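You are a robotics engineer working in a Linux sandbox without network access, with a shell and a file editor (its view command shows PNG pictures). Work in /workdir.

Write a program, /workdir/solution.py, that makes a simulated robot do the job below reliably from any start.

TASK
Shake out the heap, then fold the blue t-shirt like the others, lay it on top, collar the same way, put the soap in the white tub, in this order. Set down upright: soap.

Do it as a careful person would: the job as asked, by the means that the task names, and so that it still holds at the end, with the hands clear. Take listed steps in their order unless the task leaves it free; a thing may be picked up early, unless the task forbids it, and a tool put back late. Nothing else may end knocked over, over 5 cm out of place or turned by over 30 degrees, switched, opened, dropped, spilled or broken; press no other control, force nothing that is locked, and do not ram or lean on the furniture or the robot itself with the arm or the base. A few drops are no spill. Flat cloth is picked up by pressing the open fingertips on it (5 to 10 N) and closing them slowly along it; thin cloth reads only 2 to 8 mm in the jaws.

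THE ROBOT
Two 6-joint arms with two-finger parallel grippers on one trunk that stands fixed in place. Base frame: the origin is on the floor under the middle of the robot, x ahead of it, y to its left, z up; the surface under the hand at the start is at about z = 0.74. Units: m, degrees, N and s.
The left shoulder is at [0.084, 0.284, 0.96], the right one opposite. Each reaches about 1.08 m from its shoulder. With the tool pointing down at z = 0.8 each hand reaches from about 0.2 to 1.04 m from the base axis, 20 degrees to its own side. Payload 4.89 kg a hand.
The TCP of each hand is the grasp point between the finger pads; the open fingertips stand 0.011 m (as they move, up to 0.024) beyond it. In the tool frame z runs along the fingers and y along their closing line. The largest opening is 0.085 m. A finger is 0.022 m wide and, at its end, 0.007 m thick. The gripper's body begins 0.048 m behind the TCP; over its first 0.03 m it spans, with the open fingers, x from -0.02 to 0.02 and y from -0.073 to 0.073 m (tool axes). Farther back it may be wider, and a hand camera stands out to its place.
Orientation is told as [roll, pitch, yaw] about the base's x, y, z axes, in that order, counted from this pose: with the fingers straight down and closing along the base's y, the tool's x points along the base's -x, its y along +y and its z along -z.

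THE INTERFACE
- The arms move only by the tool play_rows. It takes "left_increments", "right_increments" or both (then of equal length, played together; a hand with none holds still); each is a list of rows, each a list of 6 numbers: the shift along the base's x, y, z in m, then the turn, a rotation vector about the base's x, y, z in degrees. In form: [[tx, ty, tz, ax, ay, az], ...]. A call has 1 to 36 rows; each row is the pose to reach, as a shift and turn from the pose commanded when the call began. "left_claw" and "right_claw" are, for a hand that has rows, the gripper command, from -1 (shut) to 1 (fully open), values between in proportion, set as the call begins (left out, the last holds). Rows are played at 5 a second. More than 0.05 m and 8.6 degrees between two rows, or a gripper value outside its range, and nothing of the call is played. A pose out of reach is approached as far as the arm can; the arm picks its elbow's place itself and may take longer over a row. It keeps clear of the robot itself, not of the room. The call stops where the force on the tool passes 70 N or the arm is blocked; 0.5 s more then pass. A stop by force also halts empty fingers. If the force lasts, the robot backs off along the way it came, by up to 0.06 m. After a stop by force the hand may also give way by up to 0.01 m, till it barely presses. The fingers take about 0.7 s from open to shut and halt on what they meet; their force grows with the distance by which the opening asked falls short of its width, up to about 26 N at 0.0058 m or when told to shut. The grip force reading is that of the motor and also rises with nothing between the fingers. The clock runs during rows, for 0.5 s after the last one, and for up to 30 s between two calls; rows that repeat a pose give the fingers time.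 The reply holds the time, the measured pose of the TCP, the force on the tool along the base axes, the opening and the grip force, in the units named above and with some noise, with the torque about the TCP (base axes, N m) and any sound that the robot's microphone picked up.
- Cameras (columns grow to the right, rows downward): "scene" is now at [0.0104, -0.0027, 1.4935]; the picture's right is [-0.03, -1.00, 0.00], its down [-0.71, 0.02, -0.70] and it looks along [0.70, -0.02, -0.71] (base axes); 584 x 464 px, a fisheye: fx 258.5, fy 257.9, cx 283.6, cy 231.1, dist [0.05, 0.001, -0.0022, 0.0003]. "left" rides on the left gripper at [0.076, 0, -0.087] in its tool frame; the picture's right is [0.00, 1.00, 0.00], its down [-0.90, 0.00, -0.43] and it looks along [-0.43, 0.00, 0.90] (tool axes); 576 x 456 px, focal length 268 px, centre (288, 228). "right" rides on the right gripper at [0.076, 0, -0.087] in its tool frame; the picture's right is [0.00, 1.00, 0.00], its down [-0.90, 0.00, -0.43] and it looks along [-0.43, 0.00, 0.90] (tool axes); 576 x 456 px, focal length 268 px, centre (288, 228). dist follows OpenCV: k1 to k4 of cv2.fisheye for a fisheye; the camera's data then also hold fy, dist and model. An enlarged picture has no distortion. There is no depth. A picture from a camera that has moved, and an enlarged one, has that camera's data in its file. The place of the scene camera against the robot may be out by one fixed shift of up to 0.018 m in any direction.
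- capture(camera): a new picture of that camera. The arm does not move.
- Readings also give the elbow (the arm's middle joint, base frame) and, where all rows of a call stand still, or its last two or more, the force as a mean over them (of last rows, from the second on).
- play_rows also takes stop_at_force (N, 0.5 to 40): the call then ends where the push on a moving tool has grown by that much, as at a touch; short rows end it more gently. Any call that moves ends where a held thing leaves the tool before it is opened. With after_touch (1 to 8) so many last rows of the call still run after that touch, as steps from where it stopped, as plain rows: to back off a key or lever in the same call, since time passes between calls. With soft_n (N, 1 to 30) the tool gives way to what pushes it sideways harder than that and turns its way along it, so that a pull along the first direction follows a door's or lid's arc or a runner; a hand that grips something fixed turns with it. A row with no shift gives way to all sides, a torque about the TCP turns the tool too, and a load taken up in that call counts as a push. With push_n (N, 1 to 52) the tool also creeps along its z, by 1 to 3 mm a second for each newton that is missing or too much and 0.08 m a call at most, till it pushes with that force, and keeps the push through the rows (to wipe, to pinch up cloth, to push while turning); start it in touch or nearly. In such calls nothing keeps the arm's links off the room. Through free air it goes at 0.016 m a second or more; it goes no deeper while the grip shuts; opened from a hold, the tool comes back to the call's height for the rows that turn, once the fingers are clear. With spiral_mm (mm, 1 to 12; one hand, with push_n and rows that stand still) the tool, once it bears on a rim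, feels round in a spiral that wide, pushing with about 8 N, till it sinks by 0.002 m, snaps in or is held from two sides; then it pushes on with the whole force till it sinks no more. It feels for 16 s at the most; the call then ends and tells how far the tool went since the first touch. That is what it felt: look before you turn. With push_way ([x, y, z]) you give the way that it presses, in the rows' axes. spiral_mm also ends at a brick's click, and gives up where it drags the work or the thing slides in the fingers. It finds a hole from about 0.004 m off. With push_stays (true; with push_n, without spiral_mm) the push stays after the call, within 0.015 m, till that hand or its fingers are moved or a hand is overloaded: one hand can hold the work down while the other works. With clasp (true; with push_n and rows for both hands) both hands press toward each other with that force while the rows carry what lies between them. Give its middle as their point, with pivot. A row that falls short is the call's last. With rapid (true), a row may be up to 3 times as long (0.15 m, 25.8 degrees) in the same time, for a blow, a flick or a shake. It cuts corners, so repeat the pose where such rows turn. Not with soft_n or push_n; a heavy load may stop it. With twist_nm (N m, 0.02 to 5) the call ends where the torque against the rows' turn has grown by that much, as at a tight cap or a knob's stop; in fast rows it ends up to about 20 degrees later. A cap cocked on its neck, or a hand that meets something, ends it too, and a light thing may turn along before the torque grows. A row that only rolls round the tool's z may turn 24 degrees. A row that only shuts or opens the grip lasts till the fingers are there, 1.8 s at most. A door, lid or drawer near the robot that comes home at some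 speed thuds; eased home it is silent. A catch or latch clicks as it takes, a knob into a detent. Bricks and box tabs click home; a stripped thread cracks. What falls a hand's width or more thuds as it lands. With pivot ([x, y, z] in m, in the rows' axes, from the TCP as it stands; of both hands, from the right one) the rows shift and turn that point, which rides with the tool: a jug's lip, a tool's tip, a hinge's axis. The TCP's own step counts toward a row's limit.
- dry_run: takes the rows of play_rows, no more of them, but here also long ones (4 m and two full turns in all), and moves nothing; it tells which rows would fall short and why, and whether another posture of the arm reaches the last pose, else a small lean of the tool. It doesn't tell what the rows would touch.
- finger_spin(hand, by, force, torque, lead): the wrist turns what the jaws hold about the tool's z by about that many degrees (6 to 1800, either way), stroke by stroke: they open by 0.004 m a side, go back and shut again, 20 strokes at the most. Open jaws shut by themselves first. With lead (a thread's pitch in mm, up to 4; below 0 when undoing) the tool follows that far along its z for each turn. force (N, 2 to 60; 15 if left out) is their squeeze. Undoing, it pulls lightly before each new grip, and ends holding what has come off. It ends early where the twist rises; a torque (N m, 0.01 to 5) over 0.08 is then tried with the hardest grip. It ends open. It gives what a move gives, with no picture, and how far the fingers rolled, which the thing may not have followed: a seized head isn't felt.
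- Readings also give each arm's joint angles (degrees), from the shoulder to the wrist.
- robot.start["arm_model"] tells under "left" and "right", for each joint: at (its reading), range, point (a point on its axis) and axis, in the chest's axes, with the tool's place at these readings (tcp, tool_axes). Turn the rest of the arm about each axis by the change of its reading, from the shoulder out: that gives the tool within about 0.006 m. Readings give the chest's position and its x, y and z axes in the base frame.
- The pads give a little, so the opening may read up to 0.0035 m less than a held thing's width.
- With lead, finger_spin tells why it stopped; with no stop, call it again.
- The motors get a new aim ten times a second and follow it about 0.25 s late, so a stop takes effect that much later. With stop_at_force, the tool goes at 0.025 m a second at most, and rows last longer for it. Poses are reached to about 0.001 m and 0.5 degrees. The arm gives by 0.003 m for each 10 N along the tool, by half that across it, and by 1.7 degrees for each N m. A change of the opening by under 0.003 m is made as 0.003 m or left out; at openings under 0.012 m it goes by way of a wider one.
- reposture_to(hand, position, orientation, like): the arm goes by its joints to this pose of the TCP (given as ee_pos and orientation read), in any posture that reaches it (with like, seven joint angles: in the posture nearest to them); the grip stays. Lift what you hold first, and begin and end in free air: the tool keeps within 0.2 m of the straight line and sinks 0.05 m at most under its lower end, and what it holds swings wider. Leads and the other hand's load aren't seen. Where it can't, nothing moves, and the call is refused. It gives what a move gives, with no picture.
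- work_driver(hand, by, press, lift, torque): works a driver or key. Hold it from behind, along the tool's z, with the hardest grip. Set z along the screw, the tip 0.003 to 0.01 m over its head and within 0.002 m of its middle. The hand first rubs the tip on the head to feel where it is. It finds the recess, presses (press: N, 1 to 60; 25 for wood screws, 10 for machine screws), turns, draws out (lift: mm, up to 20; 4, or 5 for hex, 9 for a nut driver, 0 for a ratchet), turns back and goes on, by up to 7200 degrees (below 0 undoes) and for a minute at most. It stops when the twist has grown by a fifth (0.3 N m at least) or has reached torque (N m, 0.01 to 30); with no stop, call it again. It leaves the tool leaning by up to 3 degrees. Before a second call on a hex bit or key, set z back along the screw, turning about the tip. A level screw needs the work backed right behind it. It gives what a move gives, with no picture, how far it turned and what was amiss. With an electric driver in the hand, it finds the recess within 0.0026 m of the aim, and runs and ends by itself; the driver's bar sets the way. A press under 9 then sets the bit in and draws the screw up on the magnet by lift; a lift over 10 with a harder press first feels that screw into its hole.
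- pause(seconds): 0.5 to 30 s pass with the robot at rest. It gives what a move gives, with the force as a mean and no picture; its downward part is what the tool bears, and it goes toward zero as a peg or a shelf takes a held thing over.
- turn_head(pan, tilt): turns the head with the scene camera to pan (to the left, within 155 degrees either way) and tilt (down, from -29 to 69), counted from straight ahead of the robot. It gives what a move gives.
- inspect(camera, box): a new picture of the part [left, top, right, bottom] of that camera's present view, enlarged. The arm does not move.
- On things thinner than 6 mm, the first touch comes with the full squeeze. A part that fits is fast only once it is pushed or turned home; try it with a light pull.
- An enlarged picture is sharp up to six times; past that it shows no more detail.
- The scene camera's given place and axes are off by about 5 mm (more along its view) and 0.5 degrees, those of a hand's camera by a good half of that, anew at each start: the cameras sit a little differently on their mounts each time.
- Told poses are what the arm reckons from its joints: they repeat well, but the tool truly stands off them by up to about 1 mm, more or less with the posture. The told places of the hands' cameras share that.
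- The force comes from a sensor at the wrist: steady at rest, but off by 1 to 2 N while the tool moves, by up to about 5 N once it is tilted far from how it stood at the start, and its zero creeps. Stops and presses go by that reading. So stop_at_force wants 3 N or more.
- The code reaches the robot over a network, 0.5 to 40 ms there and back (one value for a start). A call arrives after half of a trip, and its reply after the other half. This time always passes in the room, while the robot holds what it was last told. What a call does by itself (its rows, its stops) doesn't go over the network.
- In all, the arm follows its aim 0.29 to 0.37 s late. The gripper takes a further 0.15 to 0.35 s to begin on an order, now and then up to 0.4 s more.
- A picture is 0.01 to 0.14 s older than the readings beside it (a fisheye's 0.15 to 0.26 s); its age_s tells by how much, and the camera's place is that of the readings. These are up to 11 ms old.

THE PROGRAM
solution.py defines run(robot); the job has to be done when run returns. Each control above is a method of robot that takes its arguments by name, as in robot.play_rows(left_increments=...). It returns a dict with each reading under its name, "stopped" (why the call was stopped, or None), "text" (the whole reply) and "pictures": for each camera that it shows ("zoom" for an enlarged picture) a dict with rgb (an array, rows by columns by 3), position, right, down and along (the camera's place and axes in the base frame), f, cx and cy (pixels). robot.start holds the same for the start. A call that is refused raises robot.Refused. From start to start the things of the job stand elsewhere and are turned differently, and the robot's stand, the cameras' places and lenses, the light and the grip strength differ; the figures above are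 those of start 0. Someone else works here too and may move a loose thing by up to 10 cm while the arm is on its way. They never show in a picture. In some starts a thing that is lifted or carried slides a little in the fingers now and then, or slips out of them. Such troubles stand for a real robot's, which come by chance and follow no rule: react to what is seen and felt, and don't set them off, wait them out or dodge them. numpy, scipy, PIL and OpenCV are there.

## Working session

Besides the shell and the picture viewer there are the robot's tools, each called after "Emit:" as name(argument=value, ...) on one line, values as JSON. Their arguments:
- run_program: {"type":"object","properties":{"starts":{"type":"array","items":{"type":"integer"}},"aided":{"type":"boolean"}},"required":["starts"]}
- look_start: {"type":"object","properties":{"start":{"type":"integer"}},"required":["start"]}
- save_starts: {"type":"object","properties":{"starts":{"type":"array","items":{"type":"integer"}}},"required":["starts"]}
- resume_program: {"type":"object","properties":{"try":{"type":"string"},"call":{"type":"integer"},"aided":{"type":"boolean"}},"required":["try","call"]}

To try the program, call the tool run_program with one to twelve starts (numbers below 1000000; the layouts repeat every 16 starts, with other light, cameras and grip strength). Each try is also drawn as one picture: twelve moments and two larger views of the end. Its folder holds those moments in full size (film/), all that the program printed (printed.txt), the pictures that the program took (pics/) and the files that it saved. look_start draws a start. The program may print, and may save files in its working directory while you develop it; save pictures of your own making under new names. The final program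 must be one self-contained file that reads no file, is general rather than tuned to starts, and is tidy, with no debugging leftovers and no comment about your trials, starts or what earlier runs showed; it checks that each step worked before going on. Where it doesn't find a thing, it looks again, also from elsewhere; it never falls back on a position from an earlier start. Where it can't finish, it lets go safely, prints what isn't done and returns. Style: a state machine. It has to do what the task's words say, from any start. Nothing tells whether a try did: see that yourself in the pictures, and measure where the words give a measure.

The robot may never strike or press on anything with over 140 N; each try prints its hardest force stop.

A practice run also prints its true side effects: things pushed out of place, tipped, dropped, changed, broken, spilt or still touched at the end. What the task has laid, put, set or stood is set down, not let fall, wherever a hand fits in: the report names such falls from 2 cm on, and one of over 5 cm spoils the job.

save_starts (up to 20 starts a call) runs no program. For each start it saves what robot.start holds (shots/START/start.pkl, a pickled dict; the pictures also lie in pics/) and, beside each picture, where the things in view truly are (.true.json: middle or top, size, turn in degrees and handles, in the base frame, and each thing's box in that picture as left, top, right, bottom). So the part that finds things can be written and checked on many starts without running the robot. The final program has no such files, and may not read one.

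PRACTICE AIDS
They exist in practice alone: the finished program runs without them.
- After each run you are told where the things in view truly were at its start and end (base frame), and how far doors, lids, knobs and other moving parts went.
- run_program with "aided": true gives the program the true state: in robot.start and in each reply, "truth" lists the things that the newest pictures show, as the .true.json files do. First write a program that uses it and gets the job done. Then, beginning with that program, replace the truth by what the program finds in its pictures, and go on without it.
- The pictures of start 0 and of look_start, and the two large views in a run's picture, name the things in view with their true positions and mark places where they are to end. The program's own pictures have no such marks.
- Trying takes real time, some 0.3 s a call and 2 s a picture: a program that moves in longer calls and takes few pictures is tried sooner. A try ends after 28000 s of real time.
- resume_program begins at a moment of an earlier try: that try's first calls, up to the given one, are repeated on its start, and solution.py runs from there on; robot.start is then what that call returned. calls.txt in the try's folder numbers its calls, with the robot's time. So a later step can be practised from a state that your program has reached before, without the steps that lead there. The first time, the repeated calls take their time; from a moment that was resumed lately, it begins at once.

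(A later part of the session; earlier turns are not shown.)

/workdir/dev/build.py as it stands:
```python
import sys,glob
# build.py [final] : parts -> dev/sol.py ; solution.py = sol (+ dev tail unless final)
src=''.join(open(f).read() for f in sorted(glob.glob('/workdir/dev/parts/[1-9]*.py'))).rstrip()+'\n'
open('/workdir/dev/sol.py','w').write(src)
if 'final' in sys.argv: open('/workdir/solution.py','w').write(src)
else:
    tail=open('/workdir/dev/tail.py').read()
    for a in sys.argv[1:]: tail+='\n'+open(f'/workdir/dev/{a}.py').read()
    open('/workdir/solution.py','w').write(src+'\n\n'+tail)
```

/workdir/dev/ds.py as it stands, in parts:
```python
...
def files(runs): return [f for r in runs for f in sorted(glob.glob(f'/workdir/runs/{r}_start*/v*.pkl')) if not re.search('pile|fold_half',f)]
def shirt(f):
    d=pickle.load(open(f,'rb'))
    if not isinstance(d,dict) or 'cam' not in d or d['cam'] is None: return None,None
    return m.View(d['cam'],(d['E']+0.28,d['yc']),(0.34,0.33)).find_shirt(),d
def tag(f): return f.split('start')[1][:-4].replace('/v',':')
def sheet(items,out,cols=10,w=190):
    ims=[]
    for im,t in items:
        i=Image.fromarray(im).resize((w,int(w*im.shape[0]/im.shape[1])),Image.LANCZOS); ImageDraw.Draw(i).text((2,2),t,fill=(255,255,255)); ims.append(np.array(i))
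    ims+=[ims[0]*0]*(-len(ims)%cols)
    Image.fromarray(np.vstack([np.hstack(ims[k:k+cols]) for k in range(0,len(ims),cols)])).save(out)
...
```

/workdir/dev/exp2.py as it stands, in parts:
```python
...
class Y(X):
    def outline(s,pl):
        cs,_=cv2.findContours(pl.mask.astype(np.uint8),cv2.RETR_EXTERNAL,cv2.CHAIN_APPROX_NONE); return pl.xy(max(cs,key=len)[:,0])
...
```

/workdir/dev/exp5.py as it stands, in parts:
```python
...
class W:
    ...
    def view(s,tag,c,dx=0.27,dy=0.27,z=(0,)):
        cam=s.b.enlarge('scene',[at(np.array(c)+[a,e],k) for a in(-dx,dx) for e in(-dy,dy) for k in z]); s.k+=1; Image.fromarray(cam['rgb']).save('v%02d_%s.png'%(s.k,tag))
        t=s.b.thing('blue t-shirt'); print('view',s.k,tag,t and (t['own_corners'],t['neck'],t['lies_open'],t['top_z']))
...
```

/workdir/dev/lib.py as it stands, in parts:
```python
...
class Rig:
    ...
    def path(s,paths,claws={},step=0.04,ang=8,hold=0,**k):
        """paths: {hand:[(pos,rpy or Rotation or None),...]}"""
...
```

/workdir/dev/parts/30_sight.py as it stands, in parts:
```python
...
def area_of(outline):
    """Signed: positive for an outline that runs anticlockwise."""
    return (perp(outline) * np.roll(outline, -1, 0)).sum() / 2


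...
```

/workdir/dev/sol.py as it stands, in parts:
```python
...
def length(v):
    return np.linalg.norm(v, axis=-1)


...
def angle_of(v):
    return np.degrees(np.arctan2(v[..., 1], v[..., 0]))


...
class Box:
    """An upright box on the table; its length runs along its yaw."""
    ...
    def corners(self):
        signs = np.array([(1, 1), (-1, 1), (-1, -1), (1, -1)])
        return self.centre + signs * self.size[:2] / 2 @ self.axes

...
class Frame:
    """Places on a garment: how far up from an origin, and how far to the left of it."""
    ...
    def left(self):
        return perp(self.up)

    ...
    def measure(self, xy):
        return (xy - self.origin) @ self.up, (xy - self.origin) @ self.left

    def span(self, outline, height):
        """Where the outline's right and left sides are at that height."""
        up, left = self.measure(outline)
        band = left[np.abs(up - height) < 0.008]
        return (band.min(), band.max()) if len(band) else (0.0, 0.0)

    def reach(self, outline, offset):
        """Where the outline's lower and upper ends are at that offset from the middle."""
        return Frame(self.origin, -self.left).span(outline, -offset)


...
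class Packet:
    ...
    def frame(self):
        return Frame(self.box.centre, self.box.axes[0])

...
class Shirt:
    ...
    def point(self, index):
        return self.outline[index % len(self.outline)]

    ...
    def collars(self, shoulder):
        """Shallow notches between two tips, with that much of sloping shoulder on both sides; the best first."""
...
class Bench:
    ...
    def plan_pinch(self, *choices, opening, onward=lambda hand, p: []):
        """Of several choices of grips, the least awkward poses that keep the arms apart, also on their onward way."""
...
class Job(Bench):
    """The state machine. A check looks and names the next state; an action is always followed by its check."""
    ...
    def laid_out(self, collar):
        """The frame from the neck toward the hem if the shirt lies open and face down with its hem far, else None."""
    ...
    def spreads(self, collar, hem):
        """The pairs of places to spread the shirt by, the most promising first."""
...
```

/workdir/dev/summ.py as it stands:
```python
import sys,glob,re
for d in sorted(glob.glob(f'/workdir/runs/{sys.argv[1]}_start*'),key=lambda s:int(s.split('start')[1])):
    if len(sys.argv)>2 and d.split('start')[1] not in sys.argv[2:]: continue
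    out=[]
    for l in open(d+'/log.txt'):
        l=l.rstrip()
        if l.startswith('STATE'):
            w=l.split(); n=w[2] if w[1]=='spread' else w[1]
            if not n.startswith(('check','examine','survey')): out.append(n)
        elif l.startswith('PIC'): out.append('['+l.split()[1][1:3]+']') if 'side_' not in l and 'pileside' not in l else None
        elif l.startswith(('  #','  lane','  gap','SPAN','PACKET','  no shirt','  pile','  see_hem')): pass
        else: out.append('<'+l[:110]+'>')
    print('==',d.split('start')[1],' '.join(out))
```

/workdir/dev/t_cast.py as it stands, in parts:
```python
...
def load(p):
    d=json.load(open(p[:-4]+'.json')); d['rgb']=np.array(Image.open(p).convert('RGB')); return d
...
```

```bash
cd /workdir/dev; python3 summ.py 044 | cut -c1-400; cat t_pol.py; cat ds.py; cat mont.py
```

```text
== 400 [01] draw [02] open [03] open [04] open [05] shoulders [06] hem [07] fold_side [08] fold_side [09] fold_half [10] stack [11] move_soap <END real 2771>
== 401 [01] draw [02] open [03] side [04] hem [05] smooth [06] fold_side [07] fold_side [08] fold_half [09] stack [10] move_soap <END real 2594>
== 403 [01] draw [02] open [03] open [04] open [05] side [06] hem [07] fold_side [08] fold_side [09] fold_half [10] stack [11] move_soap move_soap <END real 3017>
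== 404 [01] draw [02] draw [03] shoulders [04] open [05] side [06] shoulders [07] hem [08] smooth [09] fold_side [10] fold_side [11] fold_half [12] stack [13] <The shirt does not lie neatly on the pile: sticking out> retrieve [15] open [16] open [17] open [18] draw [19] open [20] open [21] draw [22] open [23] open [24] shoulders [25] hem [26] smooth [27] fold_side [28] fold_side [29] fold_half [30
== 406 [01] draw [02] open [03] open [04] shoulders [05] hem [06] fold_side [07] fold_side [08] fold_half [09] stack [10] move_soap <END real 2782>
== 407 [01] draw [02] open [03] open [04] open [05] side [06] open [07] open [08] side [09] hem [10] side [11] open [12] shoulders [13] hem [14] draw [15] draw [16] open [17] open [18] open [19] side [20] shoulders [21] hem [22] smooth [23] fold_side [24] fold_side [25] <The sides are not folded evenly.> draw [26] open [27] draw [28] open [29] open [30] shoulders [31] hem [32] fold_side [33] fold_
== 409 [01] draw [02] open [03] open [04] shoulders [05] hem [06] smooth [07] fold_side [08] fold_side [09] fold_half [10] stack [11] move_soap <END real 2762>
== 410 [01] draw [02] shoulders [03] shoulders [04] hem [05] fold_side [06] fold_side [07] fold_half [08] <The fold is not neat: collar to the side, collar off the edge> retrieve [09] draw [10] open [11] open [12] open [13] draw [14] draw [15] open [16] draw [17] draw [18] open [19] shoulders [20] hem [21] fold_side [22] fold_side [23] fold_half [24] <The fold is not neat: collar off the edge> ret
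== 411 [01] draw [02] open [03] open [04] open [05] shoulders [06] hem [07] smooth [08] fold_side [09] fold_side [10] fold_half [11] <The fold is not neat: collar off the edge> retrieve [12] draw [13] open [14] open [15] side [16] shoulders [17] hem [18] smooth [19] smooth [20] fold_side [21] fold_side [22] fold_half [23] stack [24] move_soap <END real 4571>
== 412 [01] draw [02] open [03] shoulders [04] hem [05] smooth [06] fold_side [07] fold_side [08] fold_half [09] stack [10] move_soap move_soap <END real 2801>
== 414 [01] draw [02] open [03] open [04] shoulders [05] hem [06] smooth [07] fold_side [08] fold_side [09] fold_half [10] stack [11] <The shirt does not lie neatly on the pile: size, collar off the edge> retrieve [13] open [14] open [15] side [16] side [17] shoulders [18] hem [19] smooth [20] fold_side [21] fold_side [22] fold_half [23] stack [24] <The shirt does not lie neatly on the pile: size>
== 415 [01] draw [02] draw [03] open [04] open [05] open [06] side [07] draw [08] open <spread: a move ended early: stopped in row 12 (right hand): the held thing left the tool; the commanded pose i> [09] draw [10] draw [11] shoulders [12] side [13] side [14] side [15] side [16] side [17] hem [18] shoulders [19] hem [20] smooth [21] fold_side [22] fold_side [23] fold_half [24] stack [25] <The shir
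from ds import *
from multiprocessing import Pool
import time
S=pickle.load(open('/workdir/shots/0/start.pkl','rb'))
class R: start=S
def one(f):
    s,d=shirt(f)
    if s is None: return None
    j=m.Job(R)
    for k,v in d['state'].items(): setattr(j,k,m.Box(**v) if isinstance(v,dict) else m.Frame(*v) if k=='frame' else v)
    j.history=j.history[-1:]
    j.look=lambda: s; t=time.time()
    st=j.examine(); t=time.time()-t; name=j.move if st==j.spread else st.__name__; im=s.view.rgb.copy()
    if st==j.spread:
        for h,p in j.plan.items():
            c=(255,0,0) if h=='left' else (0,255,0); w=m.heading(p[3]+90)*0.02
            cv2.line(im,px(s.view,p[:2]-w),px(s.view,p[:2]+w),c,8); cv2.line(im,px(s.view,p[:2]),px(s.view,p[:2]-p[4:]*0.003),c,2)
    return im,'%s>%s'%(tag(f),name.upper()),t
if __name__=='__main__':
    with Pool(2) as P: R=[r for r in P.map(one,[f for f in files(sys.argv[1:]) if 'fold_side' not in f and 'heap' not in f]) if r]
    print(len(R),'cpu',np.percentile([r[2] for r in R],[50,90,100]))
    for k,n in enumerate('ab'): 
        if R[k*100:]: sheet([r[:2] for r in R[k*100:k*100+100]],f'/workdir/dev/v/{n}.png')
import sys,glob,pickle,re; sys.path.insert(0,'/workdir/dev')
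import numpy as np, cv2
from PIL import Image, ImageDraw
import sol as m
def files(runs): return [f for r in runs for f in sorted(glob.glob(f'/workdir/runs/{r}_start*/v*.pkl')) if not re.search('pile|fold_half',f)]
def shirt(f):
    d=pickle.load(open(f,'rb'))
    if not isinstance(d,dict) or 'cam' not in d or d['cam'] is None: return None,None
    return m.View(d['cam'],(d['E']+0.28,d['yc']),(0.34,0.33)).find_shirt(),d
def tag(f): return f.split('start')[1][:-4].replace('/v',':')
def sheet(items,out,cols=10,w=190):
    ims=[]
    for im,t in items:
        i=Image.fromarray(im).resize((w,int(w*im.shape[0]/im.shape[1])),Image.LANCZOS); ImageDraw.Draw(i).text((2,2),t,fill=(255,255,255)); ims.append(np.array(i))
    ims+=[ims[0]*0]*(-len(ims)%cols)
    Image.fromarray(np.vstack([np.hstack(ims[k:k+cols]) for k in range(0,len(ims),cols)])).save(out)
def px(v,p): return tuple(int(x) for x in v.cells(np.array(p))[::-1])
import sys,numpy as np,glob
from PIL import Image,ImageDraw
# mont.py out cols width files...
out,cols,w=sys.argv[1],int(sys.argv[2]),int(sys.argv[3]); fs=sys.argv[4:]
fs=[f for f in fs if "*" not in f]; ims=[Image.open(f).convert("RGB") for f in fs]
ims=[i.resize((w,int(i.height*w/i.width)),Image.LANCZOS) for i in ims]
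h=max(i.height for i in ims); rows=(len(ims)+cols-1)//cols
M=Image.new('RGB',(w*cols,h*rows))
for k,(i,f) in enumerate(zip(ims,fs)):
    ImageDraw.Draw(i).text((3,3),f.split('/')[-1][:-4],fill=(255,255,0))
    M.paste(i,(k%cols*w,k//cols*h))
M.save(out)
```

```bash
cd /workdir/runs; ls 044_start407 | head -80; ls 044_start407/pics | head -20; cat 044_start407/calls.txt | head -20
```

```text
calls.txt
film
film.png
log.txt
pics
printed.txt
solution.py
v01_heap.pkl
v01_heap.png
v02_draw.pkl
v02_draw.png
v03_open.pkl
v03_open.png
v04_open.pkl
v04_open.png
v05_open.pkl
v05_open.png
v06_side.pkl
v06_side.png
v07_open.pkl
v07_open.png
v08_open.pkl
v08_open.png
v09_side.pkl
v09_side.png
v10_hem.pkl
v10_hem.png
v11_side.pkl
v11_side.png
v12_open.pkl
v12_open.png
v13_shoulders.pkl
v13_shoulders.png
v14_hem.pkl
v14_hem.png
v15_draw.pkl
v15_draw.png
v16_draw.pkl
v16_draw.png
v17_open.pkl
v17_open.png
v18_open.pkl
v18_open.png
v19_open.pkl
v19_open.png
v20_side.pkl
v20_side.png
v21_shoulders.pkl
v21_shoulders.png
v22_hem.pkl
v22_hem.png
v23_smooth.pkl
v23_smooth.png
v24_fold_side.pkl
v24_fold_side.png
v25_fold_side.pkl
v25_fold_side.png
v26_draw.pkl
v26_draw.png
v27_open.pkl
v27_open.png
v28_draw.pkl
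v28_draw.png
v29_open.pkl
v29_open.png
v30_open.pkl
v30_open.png
v31_shoulders.pkl
v31_shoulders.png
v32_hem.pkl
v32_hem.png
v33_fold_side.pkl
v33_fold_side.png
v34_fold_side.pkl
v34_fold_side.png
v35_fold_side.pkl
v35_fold_side.png
v36_fold_half.pkl
v36_fold_half.png
000_left.json
000_left.png
000_right.json
000_right.png
000_scene.json
000_scene.png
003_scene.json
003_scene.png
005_left.json
005_left.png
006_zoom.json
006_zoom.png
008_right.json
008_right.png
009_left.json
009_left.png
010_zoom.json
010_zoom.png
023_right.json
023_right.png
1 2.4 s play_rows
2 3.5 s turn_head
3 3.5 s capture
4 5.8 s play_rows
5 5.8 s capture
6 6.0 s inspect
7 7.9 s play_rows
8 7.9 s capture
9 8.0 s capture
10 8.1 s inspect
11 11.9 s play_rows
12 14.1 s play_rows
13 15.7 s play_rows
14 17.7 s play_rows
15 19.9 s play_rows
16 22.4 s play_rows
17 28.2 s play_rows
18 29.8 s play_rows
19 32.3 s play_rows
20 32.3 s capture
```

```bash
cd /workdir/dev; python3 mont.py v/a.png 7 270 ../runs/044_start407/v0[2-9]*.png ../runs/044_start407/v1[0-4]*.png ../runs/044_start415/v1[2-9]*.png; python3 mont.py v/b.png 7 270 $(ls ../runs/044_start410/v*.png | grep -v pile)
```

```text
(no output)
```

View /workdir/dev/v/a.png

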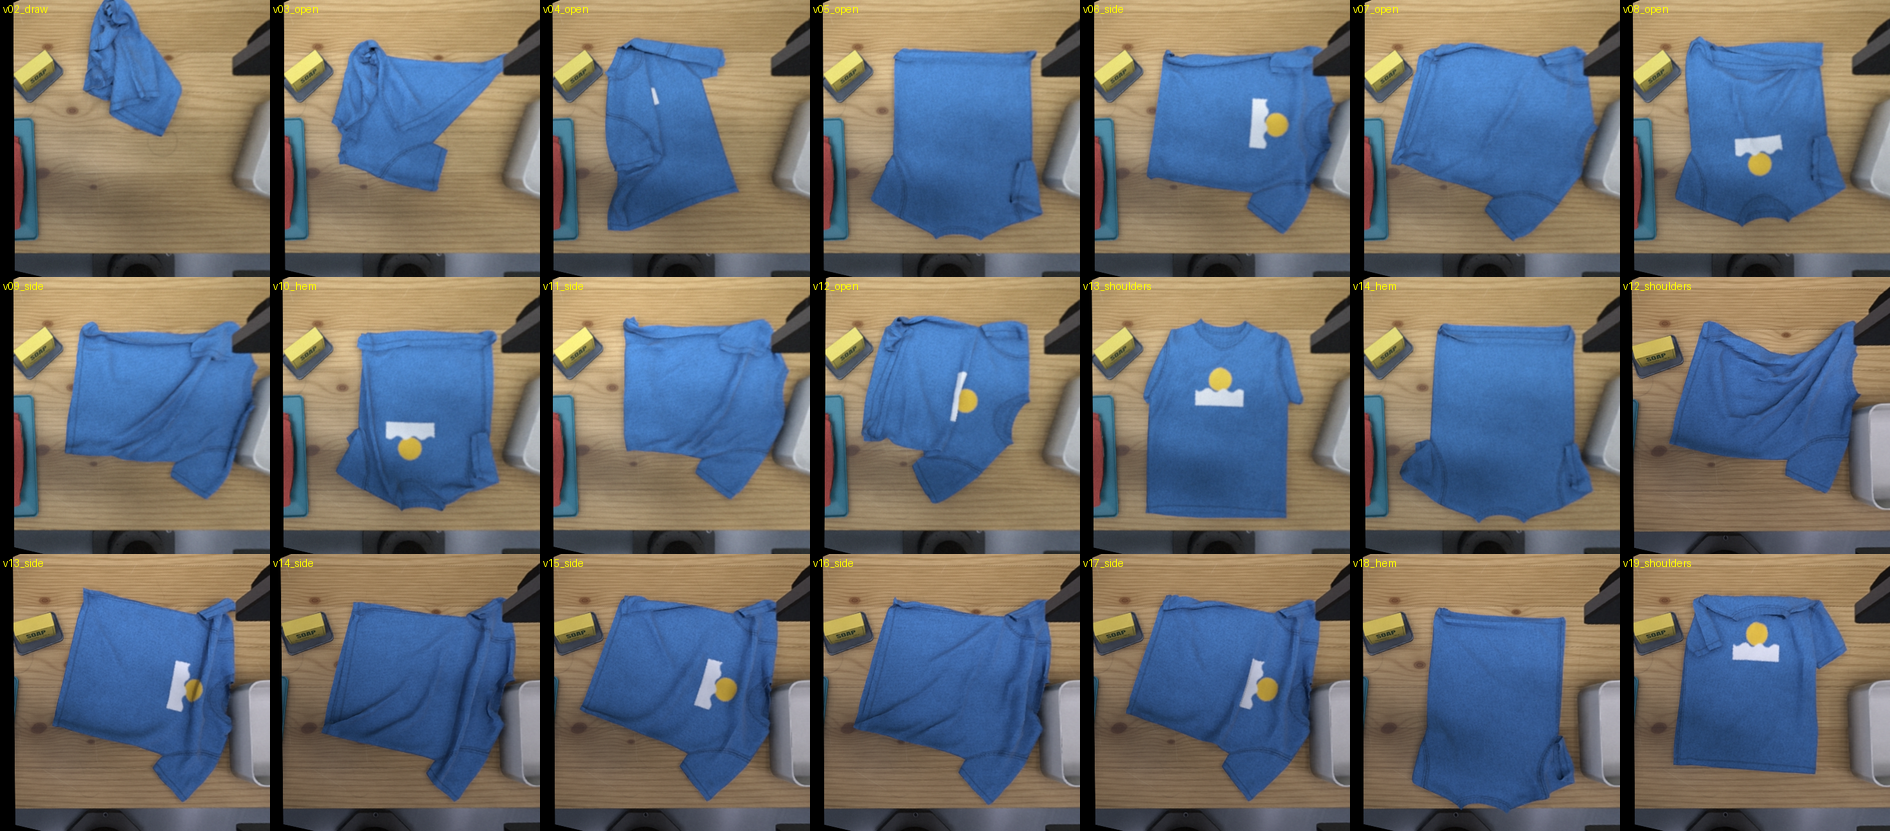

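View /workdir/dev/v/b.png

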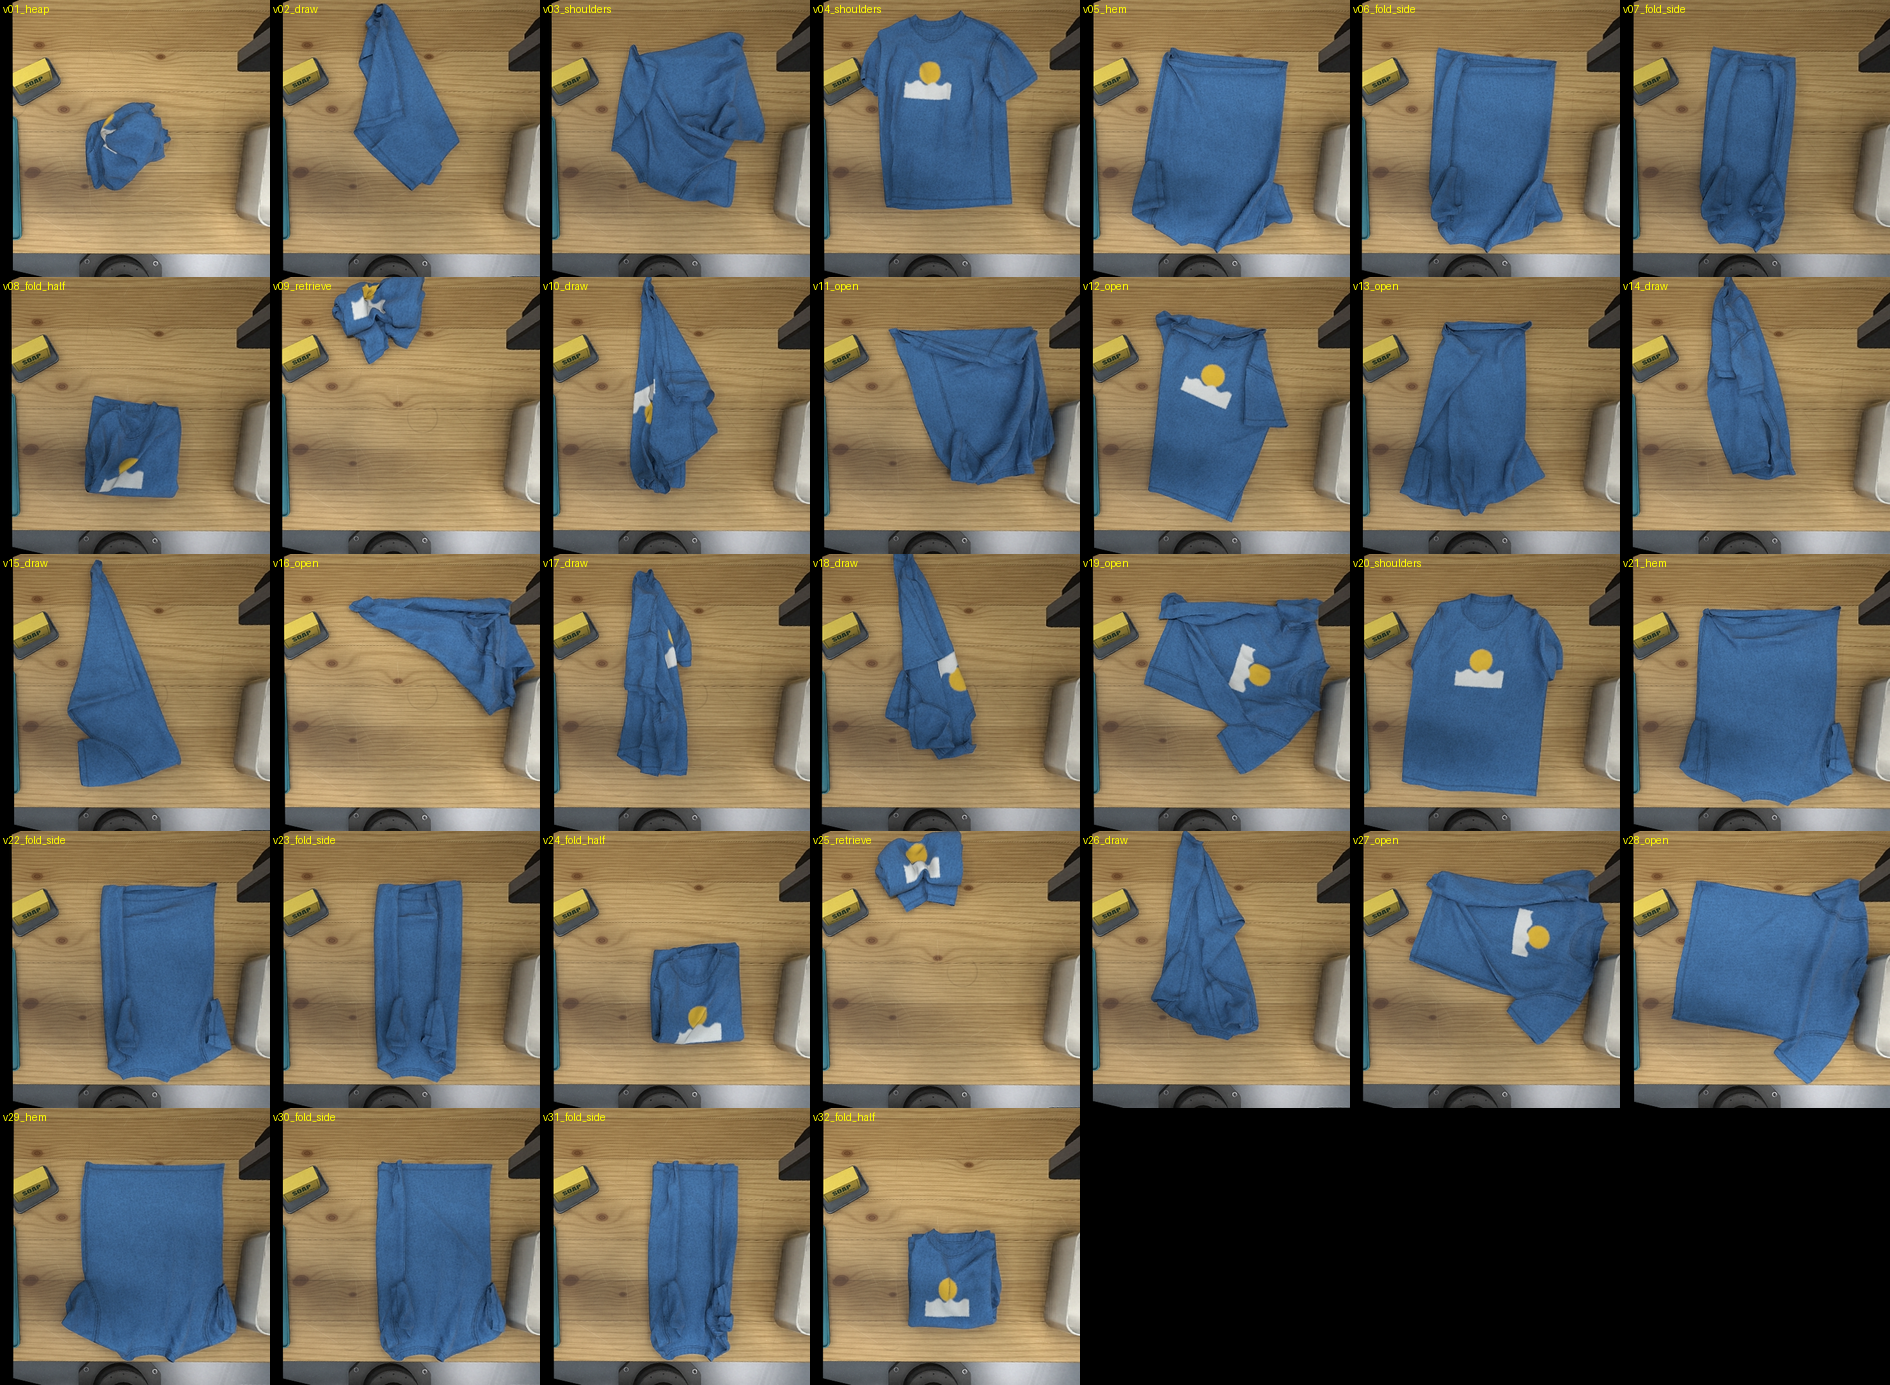

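```bash
cd /workdir/dev; python3 build.py x7; cat > t_why.py <<'E'
from ds import *
S=pickle.load(open('/workdir/shots/0/start.pkl','rb'))
class R: start=S
for f in sys.argv[1:]:
    s,d=shirt(f)
    j=m.Job(R)
    for k,v in d['state'].items(): setattr(j,k,m.Box(**v) if isinstance(v,dict) else m.Frame(*v) if k=='frame' else v)
    j.shirt=s
    hem=s.hem(); col=next(iter(s.collars(0.08)),None)
    print(tag(f),'print',s.shows_print,'collar',col and col.frame.origin.round(2),'hem',hem and (hem.corners.round(2).tolist(),hem.frame.up.round(2),hem.is_open))
    if hem: print('   sides',np.round([hem.frame.span(s.outline,h) for h in (0.05,0.1,0.15,0.2)],3).tolist(),'reach',np.round(hem.frame.reach(s.outline,0),3))
    for mv,ch in j.spreads(col,hem): print('   ',mv,len(ch),bool(j.plan_pinch(*ch,opening=0.034)))
E
python3 t_why.py ../runs/044_start415/v1[2-8]*.pkl ../runs/044_start407/v0[5-9]*.pkl ../runs/044_start407/v1[0-2]*.pkl
```

```text
415:12_shoulders print False collar None hem ([[1.01, 0.14], [0.72, 0.23]], array([-0.28, -0.96]), np.True_)
   sides [[-0.152, 0.156], [-0.149, 0.142], [-0.144, 0.135], [-0.134, 0.131]] reach [-0.006  0.414]
    hem 1 False
    side 1 True
    open 2 True
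    open 1 True
415:13_side print True collar None hem ([[1.03, 0.14], [0.7, 0.22]], array([-0.22, -0.97]), np.True_)
   sides [[-0.172, 0.173], [-0.174, 0.17], [-0.174, 0.169], [-0.173, 0.169]] reach [0.    0.404]
    hem 1 True
    side 1 True
    open 2 False
    open 1 True
415:14_side print False collar None hem ([[1.0, 0.14], [0.69, 0.22]], array([-0.24, -0.97]), np.True_)
   sides [[-0.164, 0.172], [-0.164, 0.175], [-0.162, 0.177], [-0.161, 0.183]] reach [-0.003  0.406]
    hem 1 False
    side 1 True
    open 2 True
    open 1 True
415:15_side print True collar None hem ([[1.02, 0.14], [0.74, 0.25]], array([-0.37, -0.93]), np.True_)
   sides [[-0.15, 0.161], [-0.149, 0.175], [-0.148, 0.188], [-0.147, 0.197]] reach [-0.003  0.441]
    hem 1 True
    side 1 True
    open 2 True
    open 1 True
415:16_side print False collar None hem ([[1.01, 0.14], [0.7, 0.24]], array([-0.3 , -0.95]), np.True_)
   sides [[-0.161, 0.174], [-0.158, 0.18], [-0.157, 0.181], [-0.153, 0.188]] reach [-0.008  0.422]
    hem 1 False
    side 1 True
    open 2 True
    open 1 True
415:17_side print True collar None hem ([[1.02, 0.13], [0.73, 0.24]], array([-0.33, -0.94]), np.True_)
   sides [[-0.152, 0.165], [-0.151, 0.175], [-0.152, 0.182], [-0.153, 0.188]] reach [-0.007  0.42 ]
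    hem 1 False
    side 1 True
    open 2 False
    open 1 True
415:18_hem print False collar [0.49 0.02] hem ([[0.96, -0.17], [0.99, 0.13]], array([-1.  ,  0.08]), np.True_)
   sides [[-0.162, 0.157], [-0.162, 0.157], [-0.164, 0.159], [-0.164, 0.16]] reach [0.008 0.469]
    shoulders 1 True
    shoulders 1 True
    side 4 True
    open 1 True
407:05_open print False collar [0.39 0.14] hem ([[0.84, -0.05], [0.84, 0.29]], array([-1.  , -0.02]), np.True_)
   sides [[-0.174, 0.155], [-0.175, 0.156], [-0.176, 0.158], [-0.178, 0.157]] reach [-0.001  0.448]
    shoulders 1 True
    shoulders 1 True
    side 4 True
407:06_side print True collar None hem None
    open 1 True
407:07_open print False collar [ 0.6  -0.08] hem ([[0.83, 0.33], [0.57, 0.4]], array([-0.26, -0.97]), np.False_)
   sides [[-0.136, 0.176], [-0.143, 0.194], [-0.145, 0.197], [-0.146, 0.198]] reach [-0.001  0.448]
    shoulders 1 True
    shoulders 1 True
    side 1 True
    open 2 True
    open 1 True
407:08_open print True collar [0.42 0.14] hem ([[0.86, 0.0], [0.88, 0.3]], array([-1.  ,  0.05]), np.True_)
   sides [[-0.177, 0.153], [-0.176, 0.156], [-0.169, 0.165], [-0.163, 0.171]] reach [0.006 0.441]
    shoulders 0 False
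    shoulders 0 False
    side 4 True
    open 1 True
407:09_side print False collar [ 0.7  -0.12] hem ([[0.86, 0.28], [0.54, 0.34]], array([-0.18, -0.98]), np.True_)
   sides [[-0.159, 0.145], [-0.151, 0.157], [-0.152, 0.166], [-0.148, 0.171]] reach [-0.012  0.422]
    shoulders 1 False
    shoulders 1 False
    side 1 True
    open 2 True
    open 1 True
407:10_hem print True collar [0.4  0.13] hem ([[0.83, -0.05], [0.82, 0.28]], array([-1.  , -0.04]), np.True_)
   sides [[-0.158, 0.157], [-0.163, 0.157], [-0.168, 0.155], [-0.173, 0.149]] reach [-0.013  0.422]
    shoulders 0 False
    shoulders 0 False
    side 4 True
    open 1 True
407:11_side print False collar None hem None
    open 1 True
407:12_open print True collar [ 0.61 -0.01] hem ([[0.85, -0.02], [0.87, 0.29]], array([-1.  ,  0.06]), np.False_)
   sides [[-0.191, 0.165], [-0.204, 0.17], [-0.212, 0.173], [-0.221, 0.162]] reach [0.001 0.431]
    shoulders 1 True
    shoulders 1 True
    side 1 True
```

```bash
cd /workdir/dev; cat > t_why2.py <<'E'
from ds import *
from multiprocessing import Pool
S=pickle.load(open('/workdir/shots/0/start.pkl','rb'))
class R: start=S
def one(f):
    s,d=shirt(f)
    if s is None: return
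    j=m.Job(R)
    for k,v in d['state'].items(): setattr(j,k,m.Box(**v) if isinstance(v,dict) else m.Frame(*v) if k=='frame' else v)
    j.shirt=s; j.history=['side']
    hem=s.hem(); col=next(iter(s.collars(0.08)),None)
    out=[]
    for dx in (0,0.03,0.06):
        got='-'
        for mv,ch in j.spreads(col,hem):
            if mv not in('hem','shoulders'): break
            for c in ch:
                for g in c.values(): g.place=g.place-[dx,0]
            if j.plan_pinch(*ch,opening=0.034): got=mv; break
            got='no:'+mv
        out.append(got)
    return '%s edge %.2f print %d col %d hem %s near %.2f far %.2f %s'%(f.split('/')[-2][:3]+' '+tag(f),j.edge,s.shows_print,bool(col),hem and int(hem.is_open),s.outline[:,0].min()-j.edge,s.outline[:,0].max()-j.edge,out)
if __name__=='__main__':
    fs=[f for f in files(sys.argv[1:]) if f.endswith('_side.pkl') and 'fold' not in f]
    with Pool(2) as P:
        for r in P.map(one,fs): print(r)
E
python3 t_why2.py 036 037 038 039 040 041 043 044
```

```text
036 211:14_side edge 0.49 print 0 col 1 hem 1 near 0.04 far 0.54 ['shoulders', 'shoulders', 'hem']
036 214:05_side edge 0.40 print 0 col 1 hem None near 0.02 far 0.51 ['shoulders', 'shoulders', 'shoulders']
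036 214:10_side edge 0.40 print 1 col 1 hem None near 0.00 far 0.51 ['shoulders', 'shoulders', 'shoulders']
036 216:05_side edge 0.35 print 0 col 1 hem None near 0.04 far 0.52 ['shoulders', 'shoulders', 'shoulders']
036 218:27_side edge 0.39 print 1 col 0 hem 1 near 0.09 far 0.51 ['hem', 'hem', 'hem']
036 221:06_side edge 0.45 print 1 col 0 hem 1 near 0.04 far 0.56 ['hem', 'hem', 'hem']
044 401:04_side edge 0.35 print 1 col 0 hem 1 near 0.04 far 0.54 ['hem', 'hem', 'hem']
044 403:06_side edge 0.50 print 1 col 0 hem 1 near 0.04 far 0.54 ['hem', 'hem', 'hem']
044 404:06_side edge 0.50 print 0 col 0 hem 0 near 0.03 far 0.51 ['-', '-', '-']
044 407:06_side edge 0.35 print 1 col 0 hem None near 0.05 far 0.50 ['-', '-', '-']
044 407:09_side edge 0.35 print 0 col 1 hem 1 near 0.08 far 0.51 ['no:shoulders', 'no:shoulders', 'shoulders']
044 407:11_side edge 0.35 print 0 col 0 hem None near 0.08 far 0.52 ['-', '-', '-']
044 407:20_side edge 0.35 print 0 col 1 hem 1 near 0.07 far 0.52 ['shoulders', 'shoulders', 'shoulders']
044 411:16_side edge 0.34 print 0 col 1 hem None near 0.03 far 0.50 ['shoulders', 'shoulders', 'shoulders']
044 414:16_side edge 0.50 print 0 col 0 hem 1 near 0.06 far 0.54 ['no:hem', 'no:hem', 'no:hem']
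044 414:17_side edge 0.50 print 1 col 1 hem 1 near 0.01 far 0.53 ['hem', 'hem', 'hem']
044 415:07_side edge 0.50 print 0 col 0 hem None near 0.04 far 0.52 ['-', '-', '-']
044 415:13_side edge 0.50 print 1 col 0 hem 1 near 0.02 far 0.53 ['hem', 'hem', 'hem']
044 415:14_side edge 0.50 print 0 col 0 hem 1 near 0.02 far 0.51 ['no:hem', 'no:hem', 'hem']
044 415:15_side edge 0.50 print 1 col 0 hem 1 near 0.02 far 0.52 ['hem', 'hem', 'hem']
044 415:16_side edge 0.50 print 0 col 0 hem 1 near 0.01 far 0.51 ['no:hem', 'no:hem', 'hem']
044 415:17_side edge 0.50 print 1 col 0 hem 1 near 0.02 far 0.52 ['no:hem', 'hem', 'hem']
```

```bash
cd /workdir/runs; grep -A1 -E "^PIC v1[2-8]" 044_start415/log.txt | cut -c1-260; grep -E "^STATE" 044_start415/log.txt | sed -n 22,40p; python3 - <<'E'
import pickle
for s in (0,415,500):
    try:
        S=pickle.load(open(f'/workdir/shots/{s}/start.pkl','rb')); print(s,S['chest position'],S['arm_model']['left']['point'][0])
    except Exception as e: print(s,e)
E
```

```text
PIC v12_shoulders call 146 None
  lane 0.020 hem ([[1.01, 0.14], [0.71, 0.23]], True) collar [] print False tub [ 0.689 -0.363] soap [0.927 0.26 ] open 0.70
--
PIC v13_side call 159 None
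  lane 0.020 hem ([[1.04, 0.15], [0.7, 0.22]], True) collar [] print True tub [ 0.689 -0.363] soap [0.927 0.26 ] open 0.85
--
PIC v14_side call 172 None
  lane 0.020 hem ([[1.0, 0.14], [0.69, 0.22]], True) collar [] print False tub [ 0.689 -0.363] soap [0.927 0.26 ] open 0.85
--
PIC v15_side call 186 None
  lane 0.020 hem ([[1.02, 0.14], [0.74, 0.25]], True) collar [] print True tub [ 0.689 -0.363] soap [0.927 0.26 ] open 0.86
--
PIC v16_side call 199 None
  lane 0.020 hem ([[1.01, 0.14], [0.7, 0.24]], True) collar [] print False tub [ 0.689 -0.364] soap [0.927 0.26 ] open 0.88
--
PIC v17_side call 213 None
  lane 0.020 hem ([[1.02, 0.13], [0.73, 0.24]], True) collar [] print True tub [ 0.689 -0.364] soap [0.927 0.26 ] open 0.85
--
PIC v18_hem call 226 None
  lane 0.020 hem ([[0.96, -0.17], [0.99, 0.13]], True) collar [[0.49, 0.02]] print False tub [ 0.689 -0.363] soap [0.927 0.26 ] open 0.85
STATE examine  t300 real 2981 call 127
STATE spread shoulders t302 real 2986 call 131
STATE examine  t335 real 3173 call 142
STATE spread side t338 real 3179 call 146
STATE examine  t366 real 3334 call 155
STATE spread side t368 real 3340 call 159
STATE examine  t394 real 3472 call 168
STATE spread side t396 real 3480 call 172
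STATE examine  t423 real 3621 call 182
STATE spread side t425 real 3629 call 186
STATE examine  t454 real 3779 call 195
STATE spread side t456 real 3786 call 199
STATE examine  t486 real 3957 call 209
STATE spread hem t488 real 3963 call 213
STATE examine  t515 real 4086 call 222
STATE spread shoulders t519 real 4093 call 226
STATE examine  t546 real 4238 call 235
STATE spread hem t548 real 4245 call 239
STATE examine  t576 real 4395 call 248
0 [-0.0, 0.0001, 0.96] [0.06, 0.42, 0.0]
415 [-0.0001, -0.0, 0.9601] [0.06, 0.42, 0.0]
500 [-0.0, -0.0, 0.96] [0.06, 0.42, 0.0]
```

```bash
cd /workdir/dev; cat > t_lq.py <<'E'
from ds import *
import os
S=pickle.load(open('/workdir/shots/0/start.pkl','rb'))
class R: start=S
items=[]
for d in sorted(sum([glob.glob(f'/workdir/runs/{r}_start*') for r in sys.argv[1:]],[])):
    fs=sorted(glob.glob(d+'/v*.pkl')); log=open(d+'/log.txt').read() if os.path.exists(d+'/log.txt') else ''
    for k,f in enumerate(fs[:-1]):
        if re.search('_(hem|smooth).pkl',f) and 'fold_side' in fs[k+1]:
            s,dd=shirt(f)
            j=m.Job(R)
            for kk,v in dd['state'].items(): setattr(j,kk,m.Box(**v) if isinstance(v,dict) else m.Frame(*v) if kk=='frame' else v)
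            j.shirt=s; col=next(iter(s.collars(0.08)),None); fr=j.laid_out(col)
            name=os.path.basename(f)[:-4]
            rest=log[log.index('PIC '+name):]
            mm=re.search(r'STATE check_soap|The (?:fold|sides|shirt)[^\n]*|END real',rest); res=mm.group(0) if mm else '?'
            if not fr: print(tag(f),'not laid',res); continue
            a,b=s.point(col.tips[0]),s.point(col.tips[1])
            idx=np.arange(col.tips[0]-40,col.tips[1]+41); depth,aside=col.frame.measure(s.point(idx))
            mis=np.abs(depth-np.interp(np.abs(aside),*m.COLLAR_LINE)).mean()
            sides=np.array([fr.span(s.outline,u) for u in (0.08,0.2,0.3,0.38)])
            sh=[fr.reach(s.outline,o)[0] for o in (-0.13,0.13)]
            # wrinkle: dark line energy in the body
            v=s.view; U,L=fr.measure(v.xy); body=(np.abs(L)<0.115)&(U>0.04)&(U<0.4)&s.mask
            g=np.log(cv2.GaussianBlur(v.rgb[...,2].astype(np.float32),(0,0),2)+4); w=cv2.GaussianBlur(g,(0,0),8)-g
            print('%s %-14s neck %.3f mis %.4f skew %5.2f ang %5.1f area %.2f w %s c %s sh %s wr %.3f %.3f| %s'%(d.split('/')[-1][:3],tag(f),m.length(a-b),mis,fr.left@col.frame.up,m.angle_of(fr.up),m.area_of(s.outline)/m.SHIRT_AREA,np.ptp(sides,axis=1).round(3),sides.mean(1).round(3),np.round(sh,3),np.percentile(w[body],99),np.abs(w[body]).mean(),res[:60]))
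            items.append((s.view.rgb,tag(f)+(' OK' if 'soap' in res else ' ?' if 'END' in res else ' BAD')))
sheet(items,'/workdir/dev/v/a.png',8,235)
E
python3 t_lq.py 036 044
```

```text
036 210:07_smooth  neck 0.104 mis 0.0017 skew -0.02 ang   3.4 area 0.92 w [0.431 0.349 0.347 0.348] c [ 0.01   0.004 -0.    -0.   ] sh [0.033 0.037] wr 0.037 0.010| STATE check_soap
036 211:06_smooth  neck 0.108 mis 0.0014 skew  0.01 ang  -5.2 area 0.87 w [0.42  0.342 0.34  0.334] c [-0.021 -0.004 -0.003 -0.001] sh [0.037 0.035] wr 0.031 0.010| The shirt does not lie neatly on the pile: sticking out
036 211:17_smooth  neck 0.105 mis 0.0023 skew -0.02 ang   2.4 area 0.93 w [0.447 0.376 0.341 0.339] c [-0.002  0.015 -0.001  0.   ] sh [0.026 0.03 ] wr 0.027 0.009| STATE check_soap
036 212:12_smooth  neck 0.108 mis 0.0010 skew  0.01 ang  -0.0 area 0.91 w [0.448 0.365 0.336 0.327] c [-0.006 -0.002 -0.001  0.   ] sh [0.031 0.033] wr 0.053 0.013| STATE check_soap
036 213:07_hem     neck 0.110 mis 0.0013 skew -0.02 ang  -1.8 area 0.95 w [0.454 0.376 0.35  0.344] c [-0.007 -0.001 -0.001  0.001] sh [0.029 0.033] wr 0.044 0.010| STATE check_soap
036 216:08_smooth  neck 0.106 mis 0.0015 skew -0.02 ang   2.6 area 0.95 w [0.451 0.396 0.343 0.34 ] c [-0.     0.022  0.001 -0.   ] sh [0.026 0.033] wr 0.024 0.009| STATE check_soap
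036 218:06_smooth  neck 0.103 mis 0.0018 skew -0.04 ang  -1.0 area 0.93 w [0.442 0.407 0.336 0.321] c [-0.013  0.009  0.002 -0.001] sh [0.028 0.032] wr 0.068 0.012| The shirt does not lie neatly on the pile: sticking out
036 218:17_smooth  neck 0.106 mis 0.0011 skew  0.02 ang   4.0 area 0.95 w [0.438 0.408 0.346 0.336] c [0.009 0.023 0.    0.001] sh [0.034 0.03 ] wr 0.035 0.010| The shirt does not lie neatly on the pile: size, collar off 
036 219:10_smooth  neck 0.108 mis 0.0014 skew  0.00 ang  -1.2 area 0.95 w [0.43  0.397 0.347 0.345] c [-0.013  0.02   0.002 -0.   ] sh [0.033 0.033] wr 0.030 0.010| STATE check_soap
036 220:09_hem     neck 0.107 mis 0.0008 skew -0.02 ang   3.0 area 0.90 w [0.438 0.352 0.343 0.343] c [ 0.003  0.005  0.001 -0.001] sh [0.03  0.034] wr 0.029 0.010| STATE check_soap
036 221:08_smooth  neck 0.112 mis 0.0008 skew  0.01 ang  -2.3 area 0.91 w [0.426 0.387 0.336 0.332] c [-0.015 -0.025 -0.001  0.   ] sh [0.033 0.033] wr 0.053 0.012| STATE check_soap
036 222:08_smooth  neck 0.103 mis 0.0029 skew -0.02 ang   2.1 area 0.90 w [0.43  0.386 0.332 0.325] c [0.006 0.024 0.    0.   ] sh [0.035 0.034] wr 0.071 0.014| STATE check_soap
036 223:08_smooth  neck 0.109 mis 0.0020 skew -0.04 ang  -4.5 area 0.94 w [0.463 0.376 0.342 0.337] c [-0.011  0.005 -0.001 -0.001] sh [0.029 0.035] wr 0.062 0.012| STATE check_soap
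044 400:07_hem     neck 0.107 mis 0.0016 skew  0.01 ang   3.7 area 0.94 w [0.444 0.373 0.349 0.348] c [0.005 0.008 0.001 0.   ] sh [0.032 0.033] wr 0.024 0.009| STATE check_soap
044 401:06_smooth  neck 0.109 mis 0.0021 skew  0.00 ang   1.0 area 0.90 w [0.415 0.344 0.333 0.326] c [-0.007 -0.004 -0.001  0.001] sh [0.034 0.035] wr 0.082 0.015| STATE check_soap
044 403:07_hem     neck 0.111 mis 0.0007 skew -0.00 ang  -4.5 area 0.94 w [0.423 0.393 0.343 0.34 ] c [-0.018 -0.026 -0.002  0.   ] sh [0.032 0.033] wr 0.085 0.016| STATE check_soap
044 404:09_smooth  neck 0.107 mis 0.0008 skew -0.01 ang  -0.2 area 0.93 w [0.459 0.368 0.344 0.339] c [-0.011  0.004  0.001  0.   ] sh [0.031 0.033] wr 0.029 0.010| The shirt does not lie neatly on the pile: sticking out
044 404:27_smooth  neck 0.111 mis 0.0027 skew  0.01 ang  -3.7 area 0.92 w [0.455 0.397 0.343 0.337] c [-0.01   0.015 -0.    -0.001] sh [0.027 0.032] wr 0.029 0.010| STATE check_soap
044 406:06_hem     neck 0.101 mis 0.0019 skew  0.03 ang  -8.2 area 0.93 w [0.449 0.399 0.337 0.332] c [-0.004  0.015 -0.002 -0.001] sh [0.029 0.03 ] wr 0.050 0.011| STATE check_soap
044 407:23_smooth  neck 0.103 mis 0.0029 skew -0.01 ang  -3.3 area 0.86 w [0.395 0.338 0.345 0.342] c [-0.018 -0.004 -0.002 -0.   ] sh [0.032 0.046] wr 0.058 0.012| The sides are not folded evenly.
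044 407:32_hem     neck 0.108 mis 0.0015 skew -0.02 ang  -0.6 area 0.92 w [0.436 0.382 0.342 0.336] c [ 0.007 -0.     0.001 -0.001] sh [0.033 0.03 ] wr 0.029 0.009| END real
044 409:07_smooth  neck 0.105 mis 0.0021 skew -0.02 ang   1.2 area 0.95 w [0.463 0.395 0.346 0.344] c [-0.005  0.02   0.    -0.   ] sh [0.025 0.03 ] wr 0.037 0.010| STATE check_soap
044 410:05_hem     neck 0.090 mis 0.0050 skew -0.05 ang  -7.6 area 0.80 w [0.366 0.316 0.315 0.309] c [-0.01   0.001 -0.    -0.001] sh [0.04  0.044] wr 0.199 0.021| The fold is not neat: collar to the side, collar off the edg
044 410:21_hem     neck 0.106 mis 0.0025 skew -0.07 ang  -0.8 area 0.87 w [0.418 0.356 0.337 0.335] c [-0.001 -0.001  0.     0.   ] sh [0.026 0.038] wr 0.035 0.011| The fold is not neat: collar off the edge
044 410:29_hem     neck 0.111 mis 0.0023 skew -0.02 ang  -0.6 area 0.89 w [0.421 0.338 0.342 0.344] c [ 0.003 -0.005 -0.001  0.001] sh [0.031 0.04 ] wr 0.047 0.012| STATE check_soap
044 411:08_smooth  neck 0.106 mis 0.0011 skew -0.01 ang   1.3 area 0.91 w [0.446 0.391 0.34  0.329] c [-0.008  0.002 -0.001  0.   ] sh [0.031 0.034] wr 0.037 0.011| The fold is not neat: collar off the edge
044 411:20_smooth  neck 0.106 mis 0.0011 skew  0.02 ang  -0.9 area 0.94 w [0.451 0.409 0.342 0.339] c [-0.002 -0.015 -0.001  0.   ] sh [0.031 0.032] wr 0.034 0.011| STATE check_soap
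044 412:06_smooth  neck 0.105 mis 0.0023 skew  0.04 ang  -2.9 area 0.95 w [0.459 0.429 0.342 0.339] c [-0.005 -0.006 -0.    -0.001] sh [0.029 0.027] wr 0.029 0.009| STATE check_soap
044 414:07_smooth  neck 0.104 mis 0.0018 skew  0.04 ang  -2.0 area 0.97 w [0.443 0.437 0.344 0.341] c [-0.003  0.001  0.    -0.   ] sh [0.033 0.027] wr 0.029 0.009| The shirt does not lie neatly on the pile: size, collar off 
044 414:20_smooth  neck 0.110 mis 0.0023 skew -0.04 ang  -2.9 area 0.95 w [0.442 0.397 0.343 0.342] c [-0.011 -0.008 -0.    -0.   ] sh [0.026 0.032] wr 0.024 0.008| The shirt does not lie neatly on the pile: size
044 415:21_smooth  neck 0.107 mis 0.0013 skew -0.01 ang  -0.2 area 0.90 w [0.415 0.341 0.341 0.34 ] c [ 0.005 -0.002 -0.     0.   ] sh [0.03  0.032] wr 0.040 0.010| The shirt does not lie neatly on the pile: size, collar off 
```

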